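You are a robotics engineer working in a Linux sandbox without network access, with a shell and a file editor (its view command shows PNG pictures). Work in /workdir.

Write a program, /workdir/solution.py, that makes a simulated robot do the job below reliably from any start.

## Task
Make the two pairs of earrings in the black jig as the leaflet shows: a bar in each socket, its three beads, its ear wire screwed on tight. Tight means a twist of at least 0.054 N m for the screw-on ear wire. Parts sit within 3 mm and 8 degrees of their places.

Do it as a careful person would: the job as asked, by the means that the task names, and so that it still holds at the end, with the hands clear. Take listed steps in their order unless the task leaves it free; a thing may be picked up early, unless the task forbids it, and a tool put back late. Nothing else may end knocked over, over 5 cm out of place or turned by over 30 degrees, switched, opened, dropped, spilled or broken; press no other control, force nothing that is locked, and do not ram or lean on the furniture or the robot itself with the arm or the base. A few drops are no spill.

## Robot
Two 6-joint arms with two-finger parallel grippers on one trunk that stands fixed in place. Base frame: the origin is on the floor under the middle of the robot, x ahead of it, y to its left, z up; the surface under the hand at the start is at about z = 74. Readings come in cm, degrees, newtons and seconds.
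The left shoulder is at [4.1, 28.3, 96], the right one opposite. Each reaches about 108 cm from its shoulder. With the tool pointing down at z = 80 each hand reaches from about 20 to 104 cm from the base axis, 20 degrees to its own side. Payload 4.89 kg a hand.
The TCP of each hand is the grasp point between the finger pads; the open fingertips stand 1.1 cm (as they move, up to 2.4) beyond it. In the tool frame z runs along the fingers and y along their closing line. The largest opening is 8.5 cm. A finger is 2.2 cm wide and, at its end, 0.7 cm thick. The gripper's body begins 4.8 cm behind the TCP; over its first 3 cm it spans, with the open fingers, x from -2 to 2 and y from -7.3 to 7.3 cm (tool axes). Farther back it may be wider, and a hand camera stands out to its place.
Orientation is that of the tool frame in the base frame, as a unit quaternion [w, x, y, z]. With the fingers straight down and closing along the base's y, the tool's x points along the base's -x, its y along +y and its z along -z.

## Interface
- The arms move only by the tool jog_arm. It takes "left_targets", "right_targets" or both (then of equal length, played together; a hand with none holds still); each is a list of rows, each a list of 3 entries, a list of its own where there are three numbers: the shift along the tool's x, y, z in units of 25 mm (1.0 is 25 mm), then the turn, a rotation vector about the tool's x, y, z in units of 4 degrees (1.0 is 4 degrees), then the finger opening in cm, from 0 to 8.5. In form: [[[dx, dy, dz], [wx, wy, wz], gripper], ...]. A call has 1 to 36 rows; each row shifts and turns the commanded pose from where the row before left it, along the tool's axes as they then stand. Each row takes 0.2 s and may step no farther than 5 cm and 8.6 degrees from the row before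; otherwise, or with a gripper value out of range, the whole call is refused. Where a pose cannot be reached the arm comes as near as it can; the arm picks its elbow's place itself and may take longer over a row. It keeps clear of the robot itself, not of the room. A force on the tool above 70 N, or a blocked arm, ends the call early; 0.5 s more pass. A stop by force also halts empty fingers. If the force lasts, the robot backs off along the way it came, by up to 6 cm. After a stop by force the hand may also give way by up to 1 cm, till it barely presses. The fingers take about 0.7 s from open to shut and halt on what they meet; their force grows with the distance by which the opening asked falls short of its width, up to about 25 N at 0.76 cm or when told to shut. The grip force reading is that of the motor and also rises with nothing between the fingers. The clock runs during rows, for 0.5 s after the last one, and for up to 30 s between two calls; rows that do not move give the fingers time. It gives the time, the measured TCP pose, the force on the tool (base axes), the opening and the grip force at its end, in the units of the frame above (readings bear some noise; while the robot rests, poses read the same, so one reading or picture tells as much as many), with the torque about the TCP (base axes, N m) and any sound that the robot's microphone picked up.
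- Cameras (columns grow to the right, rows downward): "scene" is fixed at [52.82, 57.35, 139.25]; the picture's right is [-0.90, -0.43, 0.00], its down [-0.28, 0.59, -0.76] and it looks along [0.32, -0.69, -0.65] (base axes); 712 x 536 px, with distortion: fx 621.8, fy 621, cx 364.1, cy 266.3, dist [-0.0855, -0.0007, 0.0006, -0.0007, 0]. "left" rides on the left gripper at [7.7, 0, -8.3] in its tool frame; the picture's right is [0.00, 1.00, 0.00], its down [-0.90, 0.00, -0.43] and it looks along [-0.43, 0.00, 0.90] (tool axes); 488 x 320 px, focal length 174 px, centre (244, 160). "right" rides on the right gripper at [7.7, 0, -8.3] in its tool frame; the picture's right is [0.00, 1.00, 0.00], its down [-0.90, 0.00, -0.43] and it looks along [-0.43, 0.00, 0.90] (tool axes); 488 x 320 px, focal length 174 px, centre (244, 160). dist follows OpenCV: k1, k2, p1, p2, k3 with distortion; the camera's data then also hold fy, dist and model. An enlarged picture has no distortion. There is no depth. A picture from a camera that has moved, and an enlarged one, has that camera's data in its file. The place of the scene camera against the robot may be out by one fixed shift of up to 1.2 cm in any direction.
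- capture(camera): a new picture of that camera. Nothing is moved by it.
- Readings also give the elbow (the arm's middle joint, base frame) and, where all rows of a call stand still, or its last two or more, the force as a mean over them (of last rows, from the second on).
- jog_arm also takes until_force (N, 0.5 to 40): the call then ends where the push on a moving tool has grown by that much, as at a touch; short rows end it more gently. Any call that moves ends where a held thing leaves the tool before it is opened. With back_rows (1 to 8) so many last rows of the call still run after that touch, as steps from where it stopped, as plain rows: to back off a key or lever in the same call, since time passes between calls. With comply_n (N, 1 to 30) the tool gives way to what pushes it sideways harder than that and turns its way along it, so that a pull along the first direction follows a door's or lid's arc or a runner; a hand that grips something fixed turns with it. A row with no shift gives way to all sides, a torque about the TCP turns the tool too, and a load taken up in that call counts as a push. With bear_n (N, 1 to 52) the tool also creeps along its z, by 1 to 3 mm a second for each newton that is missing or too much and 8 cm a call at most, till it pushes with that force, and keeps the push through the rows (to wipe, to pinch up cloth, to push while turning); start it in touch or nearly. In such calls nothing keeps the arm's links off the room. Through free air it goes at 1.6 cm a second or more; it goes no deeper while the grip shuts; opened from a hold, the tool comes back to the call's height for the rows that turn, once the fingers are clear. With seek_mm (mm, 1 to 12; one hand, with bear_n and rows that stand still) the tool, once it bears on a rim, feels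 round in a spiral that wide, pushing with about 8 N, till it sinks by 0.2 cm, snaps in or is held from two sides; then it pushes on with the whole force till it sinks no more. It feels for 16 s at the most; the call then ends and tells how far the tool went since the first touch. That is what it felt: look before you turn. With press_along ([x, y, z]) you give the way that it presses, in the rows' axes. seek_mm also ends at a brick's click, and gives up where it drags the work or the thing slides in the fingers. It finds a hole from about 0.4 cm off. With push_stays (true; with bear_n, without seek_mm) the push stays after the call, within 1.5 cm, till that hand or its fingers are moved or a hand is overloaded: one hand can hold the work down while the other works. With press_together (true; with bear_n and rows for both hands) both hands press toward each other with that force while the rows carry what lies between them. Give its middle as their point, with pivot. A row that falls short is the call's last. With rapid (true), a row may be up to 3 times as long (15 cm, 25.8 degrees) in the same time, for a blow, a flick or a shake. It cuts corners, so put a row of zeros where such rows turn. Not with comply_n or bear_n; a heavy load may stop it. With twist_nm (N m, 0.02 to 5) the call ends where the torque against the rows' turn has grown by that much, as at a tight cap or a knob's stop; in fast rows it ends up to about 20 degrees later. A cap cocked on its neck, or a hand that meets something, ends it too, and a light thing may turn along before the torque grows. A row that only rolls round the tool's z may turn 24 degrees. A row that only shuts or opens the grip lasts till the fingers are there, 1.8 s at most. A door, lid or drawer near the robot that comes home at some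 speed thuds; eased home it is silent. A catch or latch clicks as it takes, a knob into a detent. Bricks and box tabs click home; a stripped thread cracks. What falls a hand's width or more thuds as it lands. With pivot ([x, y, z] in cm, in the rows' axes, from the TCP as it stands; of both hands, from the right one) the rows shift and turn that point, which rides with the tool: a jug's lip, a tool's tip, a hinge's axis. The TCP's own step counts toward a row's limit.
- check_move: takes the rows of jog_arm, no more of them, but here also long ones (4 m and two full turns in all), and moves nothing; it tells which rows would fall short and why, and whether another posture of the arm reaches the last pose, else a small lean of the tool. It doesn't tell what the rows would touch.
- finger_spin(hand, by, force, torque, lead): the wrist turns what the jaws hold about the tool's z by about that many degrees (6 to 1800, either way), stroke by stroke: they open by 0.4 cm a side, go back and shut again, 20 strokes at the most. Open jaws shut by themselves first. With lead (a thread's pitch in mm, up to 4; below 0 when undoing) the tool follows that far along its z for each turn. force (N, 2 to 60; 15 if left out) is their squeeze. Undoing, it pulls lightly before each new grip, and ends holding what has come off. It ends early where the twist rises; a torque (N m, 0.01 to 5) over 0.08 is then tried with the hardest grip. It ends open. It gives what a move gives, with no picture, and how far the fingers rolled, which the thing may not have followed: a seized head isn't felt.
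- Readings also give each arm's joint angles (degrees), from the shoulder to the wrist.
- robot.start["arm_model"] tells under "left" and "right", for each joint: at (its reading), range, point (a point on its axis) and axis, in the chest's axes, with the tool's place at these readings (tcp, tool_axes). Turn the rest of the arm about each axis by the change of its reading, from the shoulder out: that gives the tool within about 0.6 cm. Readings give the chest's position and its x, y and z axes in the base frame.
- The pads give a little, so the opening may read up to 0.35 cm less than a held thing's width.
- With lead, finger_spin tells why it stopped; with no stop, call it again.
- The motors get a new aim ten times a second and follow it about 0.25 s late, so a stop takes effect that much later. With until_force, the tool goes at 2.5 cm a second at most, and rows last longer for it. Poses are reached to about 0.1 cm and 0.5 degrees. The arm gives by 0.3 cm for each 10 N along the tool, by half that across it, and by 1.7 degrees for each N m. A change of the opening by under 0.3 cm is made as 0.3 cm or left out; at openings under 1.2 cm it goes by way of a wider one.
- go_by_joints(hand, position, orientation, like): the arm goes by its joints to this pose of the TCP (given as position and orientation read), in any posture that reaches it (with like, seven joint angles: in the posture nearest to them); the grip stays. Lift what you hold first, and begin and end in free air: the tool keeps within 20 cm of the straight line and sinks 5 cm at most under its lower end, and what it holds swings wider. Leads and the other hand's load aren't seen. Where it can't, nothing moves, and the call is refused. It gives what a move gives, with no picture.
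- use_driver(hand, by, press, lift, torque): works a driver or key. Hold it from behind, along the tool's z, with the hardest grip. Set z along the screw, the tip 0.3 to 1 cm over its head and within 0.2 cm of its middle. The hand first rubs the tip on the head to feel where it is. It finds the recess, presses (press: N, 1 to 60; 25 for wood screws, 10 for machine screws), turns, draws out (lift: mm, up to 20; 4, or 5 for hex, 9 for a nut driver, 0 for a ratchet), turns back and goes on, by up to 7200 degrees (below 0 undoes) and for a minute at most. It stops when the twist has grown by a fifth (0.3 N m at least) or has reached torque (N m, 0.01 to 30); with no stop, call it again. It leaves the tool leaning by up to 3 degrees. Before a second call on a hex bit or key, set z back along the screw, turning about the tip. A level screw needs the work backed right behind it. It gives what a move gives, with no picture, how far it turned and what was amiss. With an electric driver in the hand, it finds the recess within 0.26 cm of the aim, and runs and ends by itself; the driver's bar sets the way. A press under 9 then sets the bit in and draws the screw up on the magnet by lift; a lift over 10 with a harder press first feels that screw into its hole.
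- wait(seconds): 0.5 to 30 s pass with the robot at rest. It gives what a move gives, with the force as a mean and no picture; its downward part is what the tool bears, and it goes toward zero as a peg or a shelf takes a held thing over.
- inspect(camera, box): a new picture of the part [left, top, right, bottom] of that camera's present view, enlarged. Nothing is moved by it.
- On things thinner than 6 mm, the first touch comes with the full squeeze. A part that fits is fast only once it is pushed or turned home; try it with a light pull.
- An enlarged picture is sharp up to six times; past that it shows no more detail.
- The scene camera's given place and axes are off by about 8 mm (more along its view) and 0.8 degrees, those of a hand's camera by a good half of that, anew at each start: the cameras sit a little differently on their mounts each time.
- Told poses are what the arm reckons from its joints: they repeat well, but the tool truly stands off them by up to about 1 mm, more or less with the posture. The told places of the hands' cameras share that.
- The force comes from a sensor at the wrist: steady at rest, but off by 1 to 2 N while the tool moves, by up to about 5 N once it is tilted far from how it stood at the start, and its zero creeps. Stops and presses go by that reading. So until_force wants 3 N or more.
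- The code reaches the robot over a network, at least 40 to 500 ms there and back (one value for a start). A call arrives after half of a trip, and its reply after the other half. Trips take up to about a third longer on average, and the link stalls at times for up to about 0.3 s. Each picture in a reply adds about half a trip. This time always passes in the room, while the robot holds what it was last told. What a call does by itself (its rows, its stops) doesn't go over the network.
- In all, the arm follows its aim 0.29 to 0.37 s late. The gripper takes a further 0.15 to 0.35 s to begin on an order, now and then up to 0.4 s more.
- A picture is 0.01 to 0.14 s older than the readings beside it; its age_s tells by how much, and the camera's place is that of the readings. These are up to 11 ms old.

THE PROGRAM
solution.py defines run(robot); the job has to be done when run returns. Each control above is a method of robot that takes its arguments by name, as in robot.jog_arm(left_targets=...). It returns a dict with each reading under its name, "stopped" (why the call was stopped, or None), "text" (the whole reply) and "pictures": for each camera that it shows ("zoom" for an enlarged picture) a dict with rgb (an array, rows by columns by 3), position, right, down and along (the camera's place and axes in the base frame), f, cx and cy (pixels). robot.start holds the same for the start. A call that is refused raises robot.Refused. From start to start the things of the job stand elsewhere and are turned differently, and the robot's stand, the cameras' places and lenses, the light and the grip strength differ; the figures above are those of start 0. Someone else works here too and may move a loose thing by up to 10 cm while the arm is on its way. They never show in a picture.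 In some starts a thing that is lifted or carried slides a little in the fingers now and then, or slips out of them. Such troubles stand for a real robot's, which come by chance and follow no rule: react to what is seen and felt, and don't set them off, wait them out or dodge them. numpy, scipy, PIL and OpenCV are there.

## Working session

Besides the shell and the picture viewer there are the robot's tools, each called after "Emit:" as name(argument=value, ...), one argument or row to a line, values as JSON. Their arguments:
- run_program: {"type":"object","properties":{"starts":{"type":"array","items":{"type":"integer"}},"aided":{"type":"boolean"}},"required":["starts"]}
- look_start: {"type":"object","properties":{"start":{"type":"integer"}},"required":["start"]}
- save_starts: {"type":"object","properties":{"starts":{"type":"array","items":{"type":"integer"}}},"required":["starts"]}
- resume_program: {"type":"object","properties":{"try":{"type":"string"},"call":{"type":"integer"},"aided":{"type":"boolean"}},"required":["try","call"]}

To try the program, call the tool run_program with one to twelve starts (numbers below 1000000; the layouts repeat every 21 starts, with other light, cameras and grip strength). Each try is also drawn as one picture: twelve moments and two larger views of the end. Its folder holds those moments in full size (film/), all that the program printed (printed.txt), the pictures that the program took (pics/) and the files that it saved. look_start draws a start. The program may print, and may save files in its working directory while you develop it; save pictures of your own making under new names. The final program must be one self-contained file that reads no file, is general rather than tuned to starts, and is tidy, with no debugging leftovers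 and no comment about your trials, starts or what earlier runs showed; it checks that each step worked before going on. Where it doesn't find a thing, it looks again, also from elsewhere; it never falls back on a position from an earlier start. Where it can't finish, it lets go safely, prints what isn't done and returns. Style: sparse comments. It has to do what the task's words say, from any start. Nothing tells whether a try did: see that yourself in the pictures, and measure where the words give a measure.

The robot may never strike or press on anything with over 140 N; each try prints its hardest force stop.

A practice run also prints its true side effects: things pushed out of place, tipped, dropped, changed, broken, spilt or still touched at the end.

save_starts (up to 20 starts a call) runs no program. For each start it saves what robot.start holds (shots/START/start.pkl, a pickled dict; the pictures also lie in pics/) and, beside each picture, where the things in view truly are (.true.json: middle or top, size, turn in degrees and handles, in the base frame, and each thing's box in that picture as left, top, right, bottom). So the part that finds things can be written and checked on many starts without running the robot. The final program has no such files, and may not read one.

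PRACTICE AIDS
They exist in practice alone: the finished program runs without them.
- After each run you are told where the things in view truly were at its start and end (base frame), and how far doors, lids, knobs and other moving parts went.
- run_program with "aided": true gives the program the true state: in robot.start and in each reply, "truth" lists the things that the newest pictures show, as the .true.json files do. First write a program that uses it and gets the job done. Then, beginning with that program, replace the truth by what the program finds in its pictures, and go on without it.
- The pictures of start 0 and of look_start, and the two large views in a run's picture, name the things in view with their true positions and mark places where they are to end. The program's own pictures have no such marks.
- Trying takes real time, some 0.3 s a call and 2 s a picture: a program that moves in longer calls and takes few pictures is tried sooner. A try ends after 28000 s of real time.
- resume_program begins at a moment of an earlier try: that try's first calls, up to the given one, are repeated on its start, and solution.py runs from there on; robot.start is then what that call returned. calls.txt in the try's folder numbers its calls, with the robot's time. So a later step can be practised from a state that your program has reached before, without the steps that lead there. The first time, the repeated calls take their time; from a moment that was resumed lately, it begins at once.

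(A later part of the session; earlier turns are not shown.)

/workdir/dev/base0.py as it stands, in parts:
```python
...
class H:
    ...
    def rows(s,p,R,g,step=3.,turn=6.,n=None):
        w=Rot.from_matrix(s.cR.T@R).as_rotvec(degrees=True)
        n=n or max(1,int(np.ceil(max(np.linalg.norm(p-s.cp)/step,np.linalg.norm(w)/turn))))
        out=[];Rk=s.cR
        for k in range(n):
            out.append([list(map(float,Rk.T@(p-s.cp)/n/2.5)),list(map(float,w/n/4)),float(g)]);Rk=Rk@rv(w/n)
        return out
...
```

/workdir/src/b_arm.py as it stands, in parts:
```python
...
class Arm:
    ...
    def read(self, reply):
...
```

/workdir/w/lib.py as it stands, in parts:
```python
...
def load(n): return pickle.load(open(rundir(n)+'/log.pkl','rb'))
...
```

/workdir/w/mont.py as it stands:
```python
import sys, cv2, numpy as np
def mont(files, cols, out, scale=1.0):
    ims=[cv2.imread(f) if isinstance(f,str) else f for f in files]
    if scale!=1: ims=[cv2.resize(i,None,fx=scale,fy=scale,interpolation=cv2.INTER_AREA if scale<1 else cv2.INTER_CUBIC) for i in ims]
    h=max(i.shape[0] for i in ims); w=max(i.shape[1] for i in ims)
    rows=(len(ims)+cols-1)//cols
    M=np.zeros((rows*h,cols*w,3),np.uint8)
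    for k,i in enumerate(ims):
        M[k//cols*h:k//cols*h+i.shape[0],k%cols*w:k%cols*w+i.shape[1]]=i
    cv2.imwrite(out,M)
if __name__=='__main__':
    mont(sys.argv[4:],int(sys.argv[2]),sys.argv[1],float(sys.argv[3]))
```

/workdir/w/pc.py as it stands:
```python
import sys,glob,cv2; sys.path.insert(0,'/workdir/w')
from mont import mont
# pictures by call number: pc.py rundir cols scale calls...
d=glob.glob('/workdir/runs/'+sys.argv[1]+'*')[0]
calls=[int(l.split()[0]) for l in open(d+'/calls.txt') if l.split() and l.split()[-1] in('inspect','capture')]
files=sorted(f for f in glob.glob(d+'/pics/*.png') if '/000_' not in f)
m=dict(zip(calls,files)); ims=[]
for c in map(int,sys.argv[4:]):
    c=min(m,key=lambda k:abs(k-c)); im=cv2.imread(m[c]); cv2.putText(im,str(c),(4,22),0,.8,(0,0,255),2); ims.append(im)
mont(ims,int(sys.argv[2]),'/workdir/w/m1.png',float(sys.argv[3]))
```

```bash
cd /workdir && awk '$1>=141' runs/028_start0/notes.txt | cut -c1-170 | awk '/twist/{c++; if(c%4!=1 && (c<17||c>22)) next} {print}' | head -90
```

```text
141   re rondelle 0.67 [0.04 0.   0.01] 0
141 held 0.67 [-0.04  0.01 -0.01] [-0.02 -0.  ]
144   re rondelle 0.69 [-0.02 -0.02 -0.  ] 0
148   ex pink 0.69 [-6.68 25.77 -0.9 ] 0
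148 plan pink 1 left [-6.68 25.77 -0.9 ] lies 0 tilt 0 [0.   0.   1.78] 2.8 1.7 (-23, 0) t 202.2
150   re pink 0.7 [0.01 0.   0.  ] 0
153 grip pink left 1.52 [0.04 0.5  0.01]
156   re pink 0.65 [ 0.31 -0.12  0.07] 23
156 held 0.65 [-0.34  0.01 -0.07] [ 1.73 22.6 ]
157   re rondelle 0.75 [ 0.01 -0.04  0.  ] 0
160   push False 1.28 [1.2 0.2 1.5]
161   push False -0.31 [ 0.8 -0.9  4.4]
161 push pink False -0.31 [ 0.01 -0.09] [ 0.8 -0.9  4.4]
162   re pink 0.57 [ 0.02 -0.02  0.01] 0
162 held 0.57 [-0.03 -0.01 -0.01] [-0.    0.04]
165   re pink 0.17 [-0.5   0.18 -0.08] 0
167   re pink 0.19 [-0.47  0.09 -0.08] 0
169   re pink 0.2 [ 0.24 -0.05  0.01] 0
171   re pink 0.19 [-0.07  0.43 -0.07] 0
171 TROUBLE pink 1 <run_path>.Trouble: the pink did not stay in its place None 2.79
175 spot [-8.1  7.4] pink pink
179   ex pink 0.74 [-8.12  7.46 -0.95] 90
179 plan pink 1 left [-8.12  7.46 -0.95] lies 90 tilt -36 [-0.5  -0.    2.06] 2.8 4.0 (-22, 54) t 243.4
181   re pink 0.74 [ 0.03  0.03 -0.  ] 0
185 grip pink left 1.48 [-0.01 -0.06 -0.  ]
188   re pink 0.71 [-0.02 -0.04 -0.01] 0
188 held 0.71 [ 0.01 -0.05  0.01] [-0.02  0.04]
189   re rondelle 0.42 [ 0.02  0.08 -0.01] 0
191   push False 1.28 [ 0.6  1.7 -0.2]
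192   push False -0.1 [0.7 0.6 6.5]
192 push pink False -0.1 [ 0.11 -0.07] [0.7 0.6 6.5]
193   re pink 0.63 [ 0.01  0.01 -0.01] 0
193 held 0.63 [0.01 0.01 0.01] [-0.01  0.06]
196   re pink 0.66 [ 0.02  0.08 -0.01] 0
196 plan wire 1 left [-0.34 23.34 -1.05] lies 94 tilt 0 [-0.5  -0.    1.93] 2.5 1.5 None t 272.3
198   re wire 0.81 [ 0.03  0.03 -0.  ] 0
203 grip wire left 1.2 [-0.09 -0.   -0.  ]
204 LAY DOWN wire 1
214   ex wire 0.82 [-9.69 -0.19 -1.12] 89
214 plan wire 1 right [-9.69 -0.19 -1.12] lies 89 tilt -36 [-0.8   0.    2.06] 2.5 4.5 (16, 53) t 302.3
216   re wire 0.85 [ 0.08 -0.01 -0.  ] 0
219 grip wire right 1.16 [-0.04  0.11 -0.03]
222   re wire 0.87 [ 0.02 -0.04 -0.05] 0
222 held 0.87 [ 0.03 -0.04  0.04] [ 0.01 -0.  ]
223   re pink 0.68 [-0.01  0.01 -0.02] 0
225   push True 0.1 [0.1 1.3 1.9]
225   push True 0.1 [0.1 1.3 1.9]
225 push wire True 0.1 [ 0.02 -0.05] [0.1 1.3 1.9]
228   re wire 0.79 [ 0.08 -0.    0.07] 0
230   re pink 0.68 [-0.    0.05 -0.02] 0
232 brace right 1.52 [-1.4  1.8  0.3]
234   re wire 0.7 [-0.18  0.16  0.03] 0
237   twist 1 180 0.01 1.2 [ 0.7 -0.7  0.6]
245   twist 5 180 -0.012 1.16 [1.6 0.7 1. ]
253   twist 9 180 -0.032 1.16 [1.8 0.5 0.7]
261   twist 13 180 -0.044 1.2 [ 1.  -0.3  0.6]
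263 hook -63 -> 117
267 TROUBLE tighten 1 e 1224, in screw
    raise Trouble('the fingers are not on the cap')
<run_path>.Trouble: the fingers are not on the cap
268   re wire 0.75 [ 0.12 -0.07 -0.14] 0
270   re pink 0.64 [ 0.   -0.03 -0.02] 0
272 brace right 1.6 [-1.7  1.9  1. ]
274   re wire 0.8 [-0.09 -0.11 -0.  ] 0
283   twist 3 180 -0.077 1.2 [-0.4  0.9  1.3]
285   twist 4 180 -0.11 1.2 [1.1 3.7 0.2]
287   twist 5 180 -0.084 1.2 [ 0.5 -0.1  1.4]
289   twist 6 180 -0.115 1.2 [0.2 2.  0.6]
291   twist 7 180 -0.086 1.2 [-0.1 -0.2  1.1]
293   twist 8 180 -0.095 1.2 [-0.1  2.5  0.4]
299   twist 11 180 -0.186 1.16 [1.  2.3 0.3]
307   twist 15 180 -0.095 1.2 [1.2 1.9 0.8]
315   twist 19 180 -0.054 1.2 [1.9 1.5 0.8]
323   twist 23 180 -0.045 1.2 [-0.2  0.8  1. ]
330 hook -37 -> -37
334 TROUBLE tighten 1 1233, in screw
    raise Trouble('the ear wire does not get tight')
<run_path>.Trouble: the ear wire does not get tight
335   re wire 0.79 [ 0.12 -0.08 -0.14] 0
337   re pink 0.7 [-0.   -0.08 -0.04] 0
339 brace right 1.56 [-1.9  1.4  0.2]
341 TROUBLE tighten 1 n.py", line 694, in travel
    raise Trouble('the hand has no clear way')
<run_path>.Trouble: the hand has no clear way
342   re wire 0.77 [ 0.11 -0.09 -0.12] 0
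344   re pink 0.67 [ 0.   -0.05 -0.02] 0
346 brace right 1.6 [-1.8  1.3  0.9]
348 TROUBLE tighten 1 n.py", line 694, in travel
    raise Trouble('the hand has no clear way')
<run_path>.Trouble: the hand has no clear way
```

```bash
cd /workdir && cat > w/calls.py <<'E'
exec(open('/workdir/w/lib.py').read())
r=sys.argv[1].split('_'); L=[l for l in load((int(r[0]),int(r[1]))) if l[0]!='tag']
for i in range(int(sys.argv[2]),int(sys.argv[3])+1):
    n,kw,d=L[i]
    if n=='inspect': print(i,'inspect'); continue
    arm='left' if 'left_targets' in kw else 'right'; rows=kw.get(arm+'_targets',[])
    extra={k:v for k,v in kw.items() if 'targets' not in k and v}
    print(i,arm[0],len(rows),'g',rows[-1][2],extra or '','t',d['time_s'],np.array(d[arm+'_position']),'F',np.array(d[arm+'_wrist_force']),'M',np.array(d[arm+'_moment']),'o',d[arm+'_opening'],d['stopped'] or '',[l for l in d['text'].splitlines() if 'sound' in l.lower() or 'hear' in l.lower()] or '')
E
python3 w/calls.py 28_0 149 164; python3 w/pc.py 028_start0 3 1.0 146 150 156 157 162 165
```

```text
149 l 2 g 2.8 {'rapid': True} t 205.0 [77.37 25.59 79.92] F [0.7 0.  0.6] M [0.01 0.09 0.01] o 2.83  
150 inspect
151 l 2 g 2.8  t 206.6 [77.39 25.58 78.86] F [-0.4  0.2  0.8] M [-0.03 -0.06  0.01] o 2.83  
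152 l 6 g 2.8 {'until_force': 4} t 208.5 [77.42 25.59 77.33] F [ 0.  -0.1  1.6] M [0.02 0.01 0.02] o 2.83  
153 l 1 g 0.0  t 210.3 [77.43 26.08 77.39] F [-0.2 12.   1.1] M [0.26 0.13 0.11] o 1.52  
154 l 1 g 0.0  t 211.3 [77.41 25.59 79.88] F [ 0.9 -0.6  0.3] M [ 0.09  0.13 -0.01] o 1.52  
155 l 13 g 0.0  t 214.7 [84.11  1.96 84.99] F [0.  0.  0.7] M [0. 0. 0.] o 1.52  
156 inspect
157 inspect
158 l 4 g 0.0  t 217.5 [83.54  1.48 84.9 ] F [ 0.6 -0.2  1. ] M [0.01 0.08 0.02] o 1.52  
159 l 2 g 0.0  t 218.7 [83.63  1.39 84.29] F [0.2 0.4 1.9] M [-0.11  0.05  0.01] o 1.52  
160 l 14 g 0.0 {'until_force': 4} t 222.3 [83.6   1.43 83.18] F [1.2 0.2 1.5] M [-0.05  0.17  0.07] o 1.52  
161 l 8 g 0.0 {'until_force': 7} t 224.7 [83.59  1.35 81.59] F [ 0.8 -0.9  4.4] M [-0.12  0.14  0.06] o 1.52  
162 inspect
163 l 1 g 2.8  t 226.9 [83.68  1.42 81.42] F [0.7 0.1 1.3] M [-0.05  0.09  0.03] o 2.79  
164 l 4 g 2.8  t 228.4 [83.43  0.86 84.74] F [1.3 1.  0.6] M [-0.11  0.16  0.04] o 2.79  
```

View /workdir/w/m1.png

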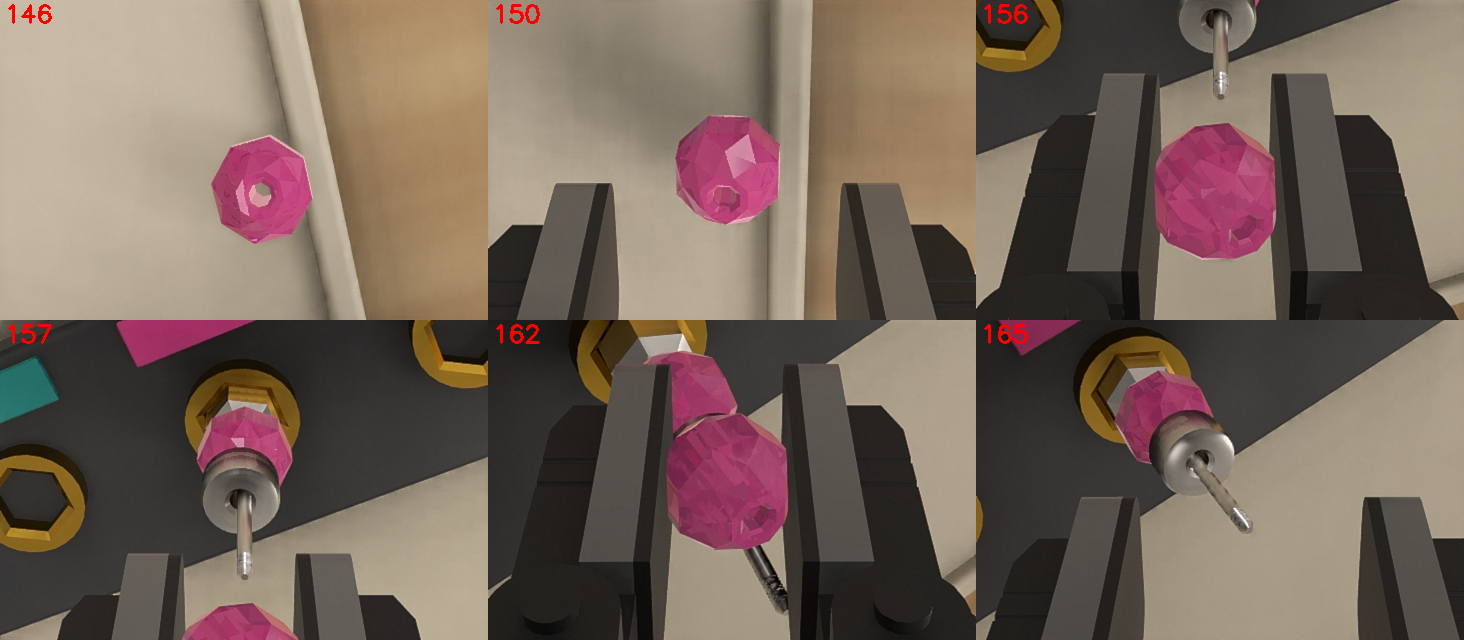

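```bash
cd /workdir && python3 w/calls.py 28_0 224 267 | cut -c1-150; python3 w/calls.py 28_4 220 238 | cut -c1-150
```

```text
224 r 2 g 0.0  t 323.0 [82.13  1.56 82.98] F [-0.4  1.7  0.4] M [-0.26  0.05 -0.21] o 1.16  
225 r 14 g 0.0 {'until_force': 4} t 326.2 [82.18  1.49 82.46] F [0.1 1.3 1.9] M [-0.26  0.02 -0.18] o 1.16 stopped in row 12 (right hand): the force o
226 r 1 g 2.8  t 327.8 [82.18  1.49 82.46] F [-0.5  1.4  0.3] M [-0.23  0.03 -0.15] o 2.76  
227 r 5 g 2.8  t 329.6 [81.05  1.25 87.33] F [-0.7  1.8  0. ] M [-0.26 -0.03 -0.23] o 2.76  
228 inspect
229 r 5 g 3.0 {'rapid': True} t 331.8 [79.35  1.99 79.96] F [-1.2  1.6  0.8] M [-0.24  0.05 -0.19] o 3.08  
230 inspect
231 r 4 g 3.0  t 333.7 [82.78  2.04 79.01] F [-1.9  2.1  0.2] M [-0.29 -0.09 -0.24] o 3.08  
232 r 1 g 0.0  t 335.1 [82.79  2.03 79.01] F [-1.4  1.8  0.3] M [-0.28 -0.1  -0.24] o 1.52  
233 l 13 g 2.7 {'rapid': True} t 338.5 [84.06  1.91 88.55] F [0.8 0.1 1.2] M [-0.01  0.09  0.  ] o 2.79  
234 inspect
235 l 4 g 2.7  t 340.4 [83.85  2.2  84.83] F [ 0.  -0.2  1.6] M [ 0.03 -0.02 -0.01] o 2.79  
236 l 5 g 2.7 {'until_force': 4} t 342.2 [83.88  2.16 83.68] F [1.6 0.  2. ] M [-0.02  0.19  0.01] o 2.79  
237 l 12 g 0.0  t 346.7 [83.94  2.18 83.61] F [ 0.7 -0.7  0.6] M [ 0.03 -0.04  0.  ] o 1.2  
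238 l 10 g 2.7  t 349.9 [83.88  2.19 83.72] F [2.1 0.9 0.9] M [-0.07  0.22 -0.04] o 2.68  
239 l 12 g 0.0  t 353.6 [83.93  2.16 83.66] F [1.1 0.3 0.4] M [-0.03  0.05  0.01] o 1.16  
240 l 10 g 2.7  t 357.7 [83.92  2.18 83.65] F [1.4 0.4 1.5] M [-0.04  0.17  0.  ] o 2.68  
241 l 12 g 0.0  t 361.3 [83.91  2.2  83.6 ] F [1.2 0.1 1.2] M [ 0.06 -0.04  0.01] o 1.16  
242 l 10 g 2.7  t 364.4 [83.9   2.16 83.64] F [1.3 0.7 1.2] M [-0.09  0.09 -0.01] o 2.64  
243 l 12 g 0.0  t 368.0 [83.91  2.16 83.6 ] F [2.3 0.5 0.6] M [0.06 0.01 0.01] o 1.16  
244 l 10 g 2.7  t 371.2 [83.92  2.16 83.63] F [2.2 0.6 1.6] M [-0.05  0.25 -0.02] o 2.64  
245 l 12 g 0.0  t 374.8 [83.97  2.16 83.61] F [1.6 0.7 1. ] M [-0.01  0.02  0.  ] o 1.16  
246 l 10 g 2.7  t 378.0 [83.91  2.21 83.67] F [0.9 0.9 1.2] M [-0.1   0.07  0.  ] o 2.64  
247 l 12 g 0.0  t 381.8 [83.91  2.15 83.68] F [1.6 0.7 0.6] M [-0.06  0.02  0.01] o 1.16  
248 l 10 g 2.7  t 384.9 [83.89  2.16 83.65] F [1.4 0.8 1.6] M [-0.08  0.12 -0.02] o 2.64  
249 l 12 g 0.0  t 388.7 [83.96  2.17 83.59] F [1.7 0.2 1. ] M [0.01 0.03 0.  ] o 1.16  
250 l 10 g 2.7  t 392.2 [83.9   2.16 83.67] F [1.8 0.5 0.9] M [-0.06  0.15  0.  ] o 2.64  
251 l 12 g 0.0  t 396.0 [83.95  2.16 83.67] F [2.2 0.  0.4] M [0.03 0.15 0.01] o 1.16  
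252 l 10 g 2.7  t 399.2 [83.91  2.17 83.65] F [0.6 0.6 1.2] M [-0.04  0.03 -0.03] o 2.64  
253 l 12 g 0.0  t 402.8 [83.94  2.13 83.61] F [1.8 0.5 0.7] M [-0.02  0.03  0.02] o 1.16  
254 l 10 g 2.7  t 406.0 [83.9   2.16 83.6 ] F [2.4 1.2 1.6] M [-0.1   0.24 -0.02] o 2.64  
255 l 12 g 0.0  t 409.5 [83.95  2.17 83.58] F [ 1.6 -1.4  0.5] M [-0.12 -0.09 -0.01] o 1.16  
256 l 10 g 2.7  t 412.9 [83.92  2.19 83.68] F [1.6 0.5 1.3] M [-0.01  0.13 -0.03] o 2.64  
257 l 12 g 0.0  t 416.5 [83.94  2.15 83.64] F [ 1.5 -2.4  0.9] M [-0.02 -0.03  0.01] o 1.2  
258 l 10 g 2.7  t 419.7 [83.89  2.2  83.67] F [2.3 1.8 1.2] M [-0.19  0.22 -0.03] o 2.64  
259 l 12 g 0.0  t 423.4 [83.92  2.11 83.6 ] F [ 0.5 -1.   0.1] M [-0.03 -0.06  0.  ] o 1.16  
260 l 10 g 2.7  t 426.8 [83.92  2.14 83.65] F [1.7 0.1 1.3] M [-0.03  0.22  0.01] o 2.68  
261 l 12 g 0.0  t 430.5 [83.93  2.17 83.59] F [ 1.  -0.3  0.6] M [0.08 0.11 0.03] o 1.2  
262 l 10 g 2.7  t 433.7 [83.92  2.18 83.63] F [2.  0.8 1.3] M [-0.05  0.18 -0.03] o 2.64  
263 l 12 g 0.0  t 437.3 [83.94  2.21 83.7 ] F [1.5 1.8 1.1] M [0.03 0.2  0.08] o 1.6  
264 l 1 g 2.7  t 438.7 [83.93  2.18 83.71] F [1.3 0.2 1. ] M [-0.01  0.12 -0.01] o 2.72  
265 l 2 g 2.7  t 439.9 [83.84  2.17 89.56] F [ 0.9  0.9 -0.5] M [-0.14  0.13 -0.01] o 2.72  
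266 r 1 g 3.0  t 441.3 [82.8   2.09 79.02] F [-1.1  1.6  0.6] M [-0.25  0.01 -0.19] o 3.0  
267 r 2 g 3.0  t 442.4 [79.33  2.04 80.04] F [-1.   1.4  0.4] M [-0.21  0.01 -0.18] o 3.0  
220 l 12 g 0.0  t 323.9 [84.1   7.03 83.51] F [ 1.2 -1.7  0.5] M [-0.11  0.03  0.  ] o 1.19  
221 l 10 g 2.7  t 327.2 [84.05  7.1  83.53] F [1.5 1.  0.5] M [-0.12  0.17 -0.02] o 2.75  
222 l 12 g 0.0  t 330.9 [84.06  6.97 83.49] F [ 0.8 -2.1  0.6] M [-0.25 -0.03  0.  ] o 1.16  
223 l 10 g 2.7  t 334.1 [84.07  7.14 83.55] F [0.2 0.1 0.8] M [ 0.    0.   -0.01] o 2.75  
224 l 12 g 0.0  t 337.8 [84.08  7.   83.54] F [ 1.4 -2.9  0.2] M [-0.14  0.04  0.01] o 1.19  
225 l 10 g 2.7  t 340.9 [84.08  7.14 83.53] F [-0.1  0.3  0.3] M [-0.05 -0.04 -0.01] o 2.69  
226 l 12 g 0.0  t 344.5 [84.1   6.94 83.54] F [ 1.  -4.2  0.6] M [-0.2   0.05  0.02] o 1.19  
227 l 10 g 2.7  t 348.0 [84.05  7.1  83.51] F [1.  0.2 0.6] M [-0.02  0.11 -0.01] o 2.75  
228 l 12 g 0.0  t 351.9 [84.03  6.99 83.49] F [ 1.5 -3.8 -0.4] M [-0.13  0.1   0.08] o 1.16  
229 l 10 g 2.7  t 355.6 [84.08  7.12 83.54] F [0.2 0.1 0.9] M [-0.01  0.   -0.01] o 2.75  
230 l 12 g 0.0  t 359.1 [83.94  7.04 83.57] F [-1.6 -2.   1.5] M [-0.11  0.41  0.48] o 1.33  
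231 l 10 g 2.7  t 362.3 [84.04  7.1  83.53] F [1.1 0.  0.6] M [ 0.01  0.09 -0.01] o 2.72  
232 l 12 g 0.0  t 366.0 [83.84  6.93 83.53] F [-4.7 -3.4  0.6] M [-0.15  0.43  0.44] o 1.33  
233 l 10 g 2.7  t 369.6 [84.08  7.1  83.55] F [0.8 0.9 0.7] M [-0.1   0.03 -0.01] o 2.75  
234 l 12 g 0.0  t 373.5 [83.84  6.96 83.5 ] F [-5.7 -2.3  1.5] M [-0.17  0.49  0.44] o 1.33  
235 l 10 g 2.7  t 377.0 [84.07  7.13 83.54] F [1.4 0.2 0.7] M [ 0.01  0.15 -0.01] o 2.75  
236 l 12 g 0.0  t 380.8 [83.87  7.   83.54] F [-3.9 -3.4  0.3] M [-0.13  0.45  0.43] o 1.33  
237 l 10 g 2.7  t 384.3 [84.07  7.1  83.54] F [2.4 1.2 0.2] M [-0.12  0.24 -0.01] o 2.72  
238 l 12 g 0.0  t 387.8 [83.87  6.98 83.54] F [-4.6 -3.7  0.6] M [-0.17  0.39  0.42] o 1.33  
```

```bash
cd /workdir && python3 w/pc.py 028_start0 3 1.0 222 228 230 234 268 270; cat runs/028_start0/printed.txt | tail -3 | cut -c1-300
```

```text
Stopped because the ear wire could not be tightened. Not done: wire (step 5, socket 2)
calls 352 real 1294 cpu 40
```

View /workdir/w/m1.png

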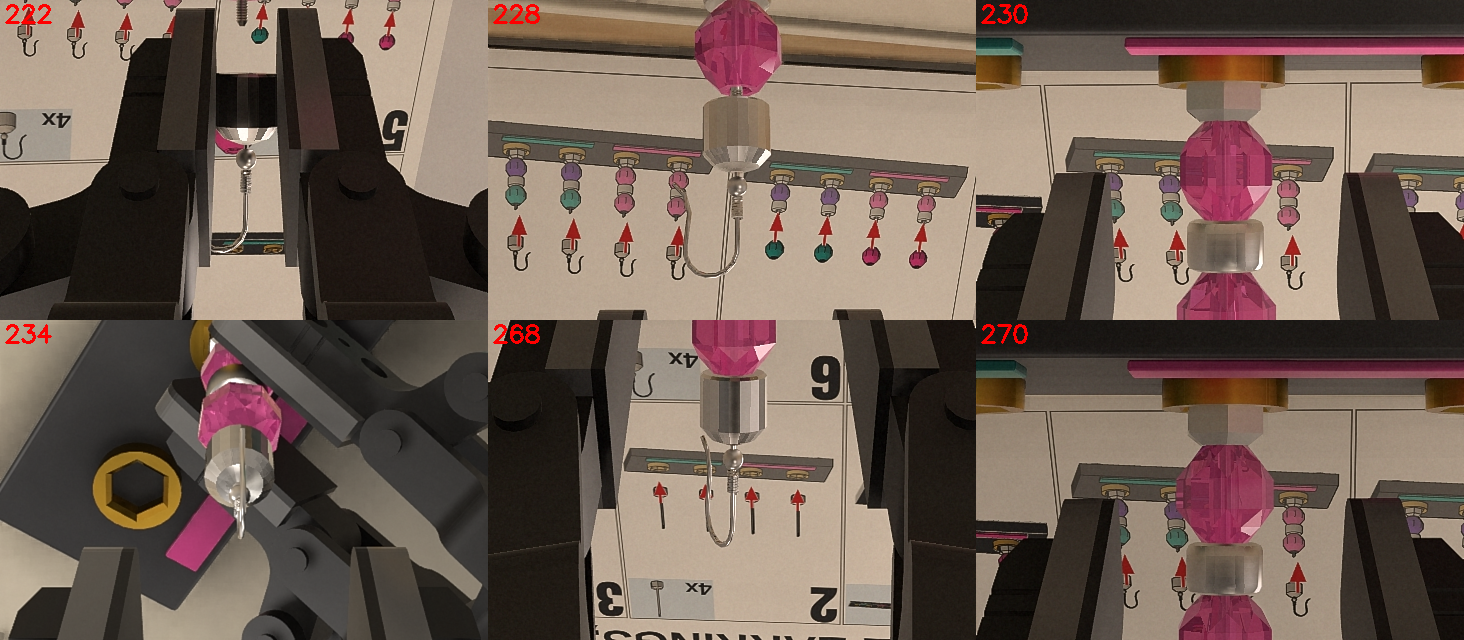

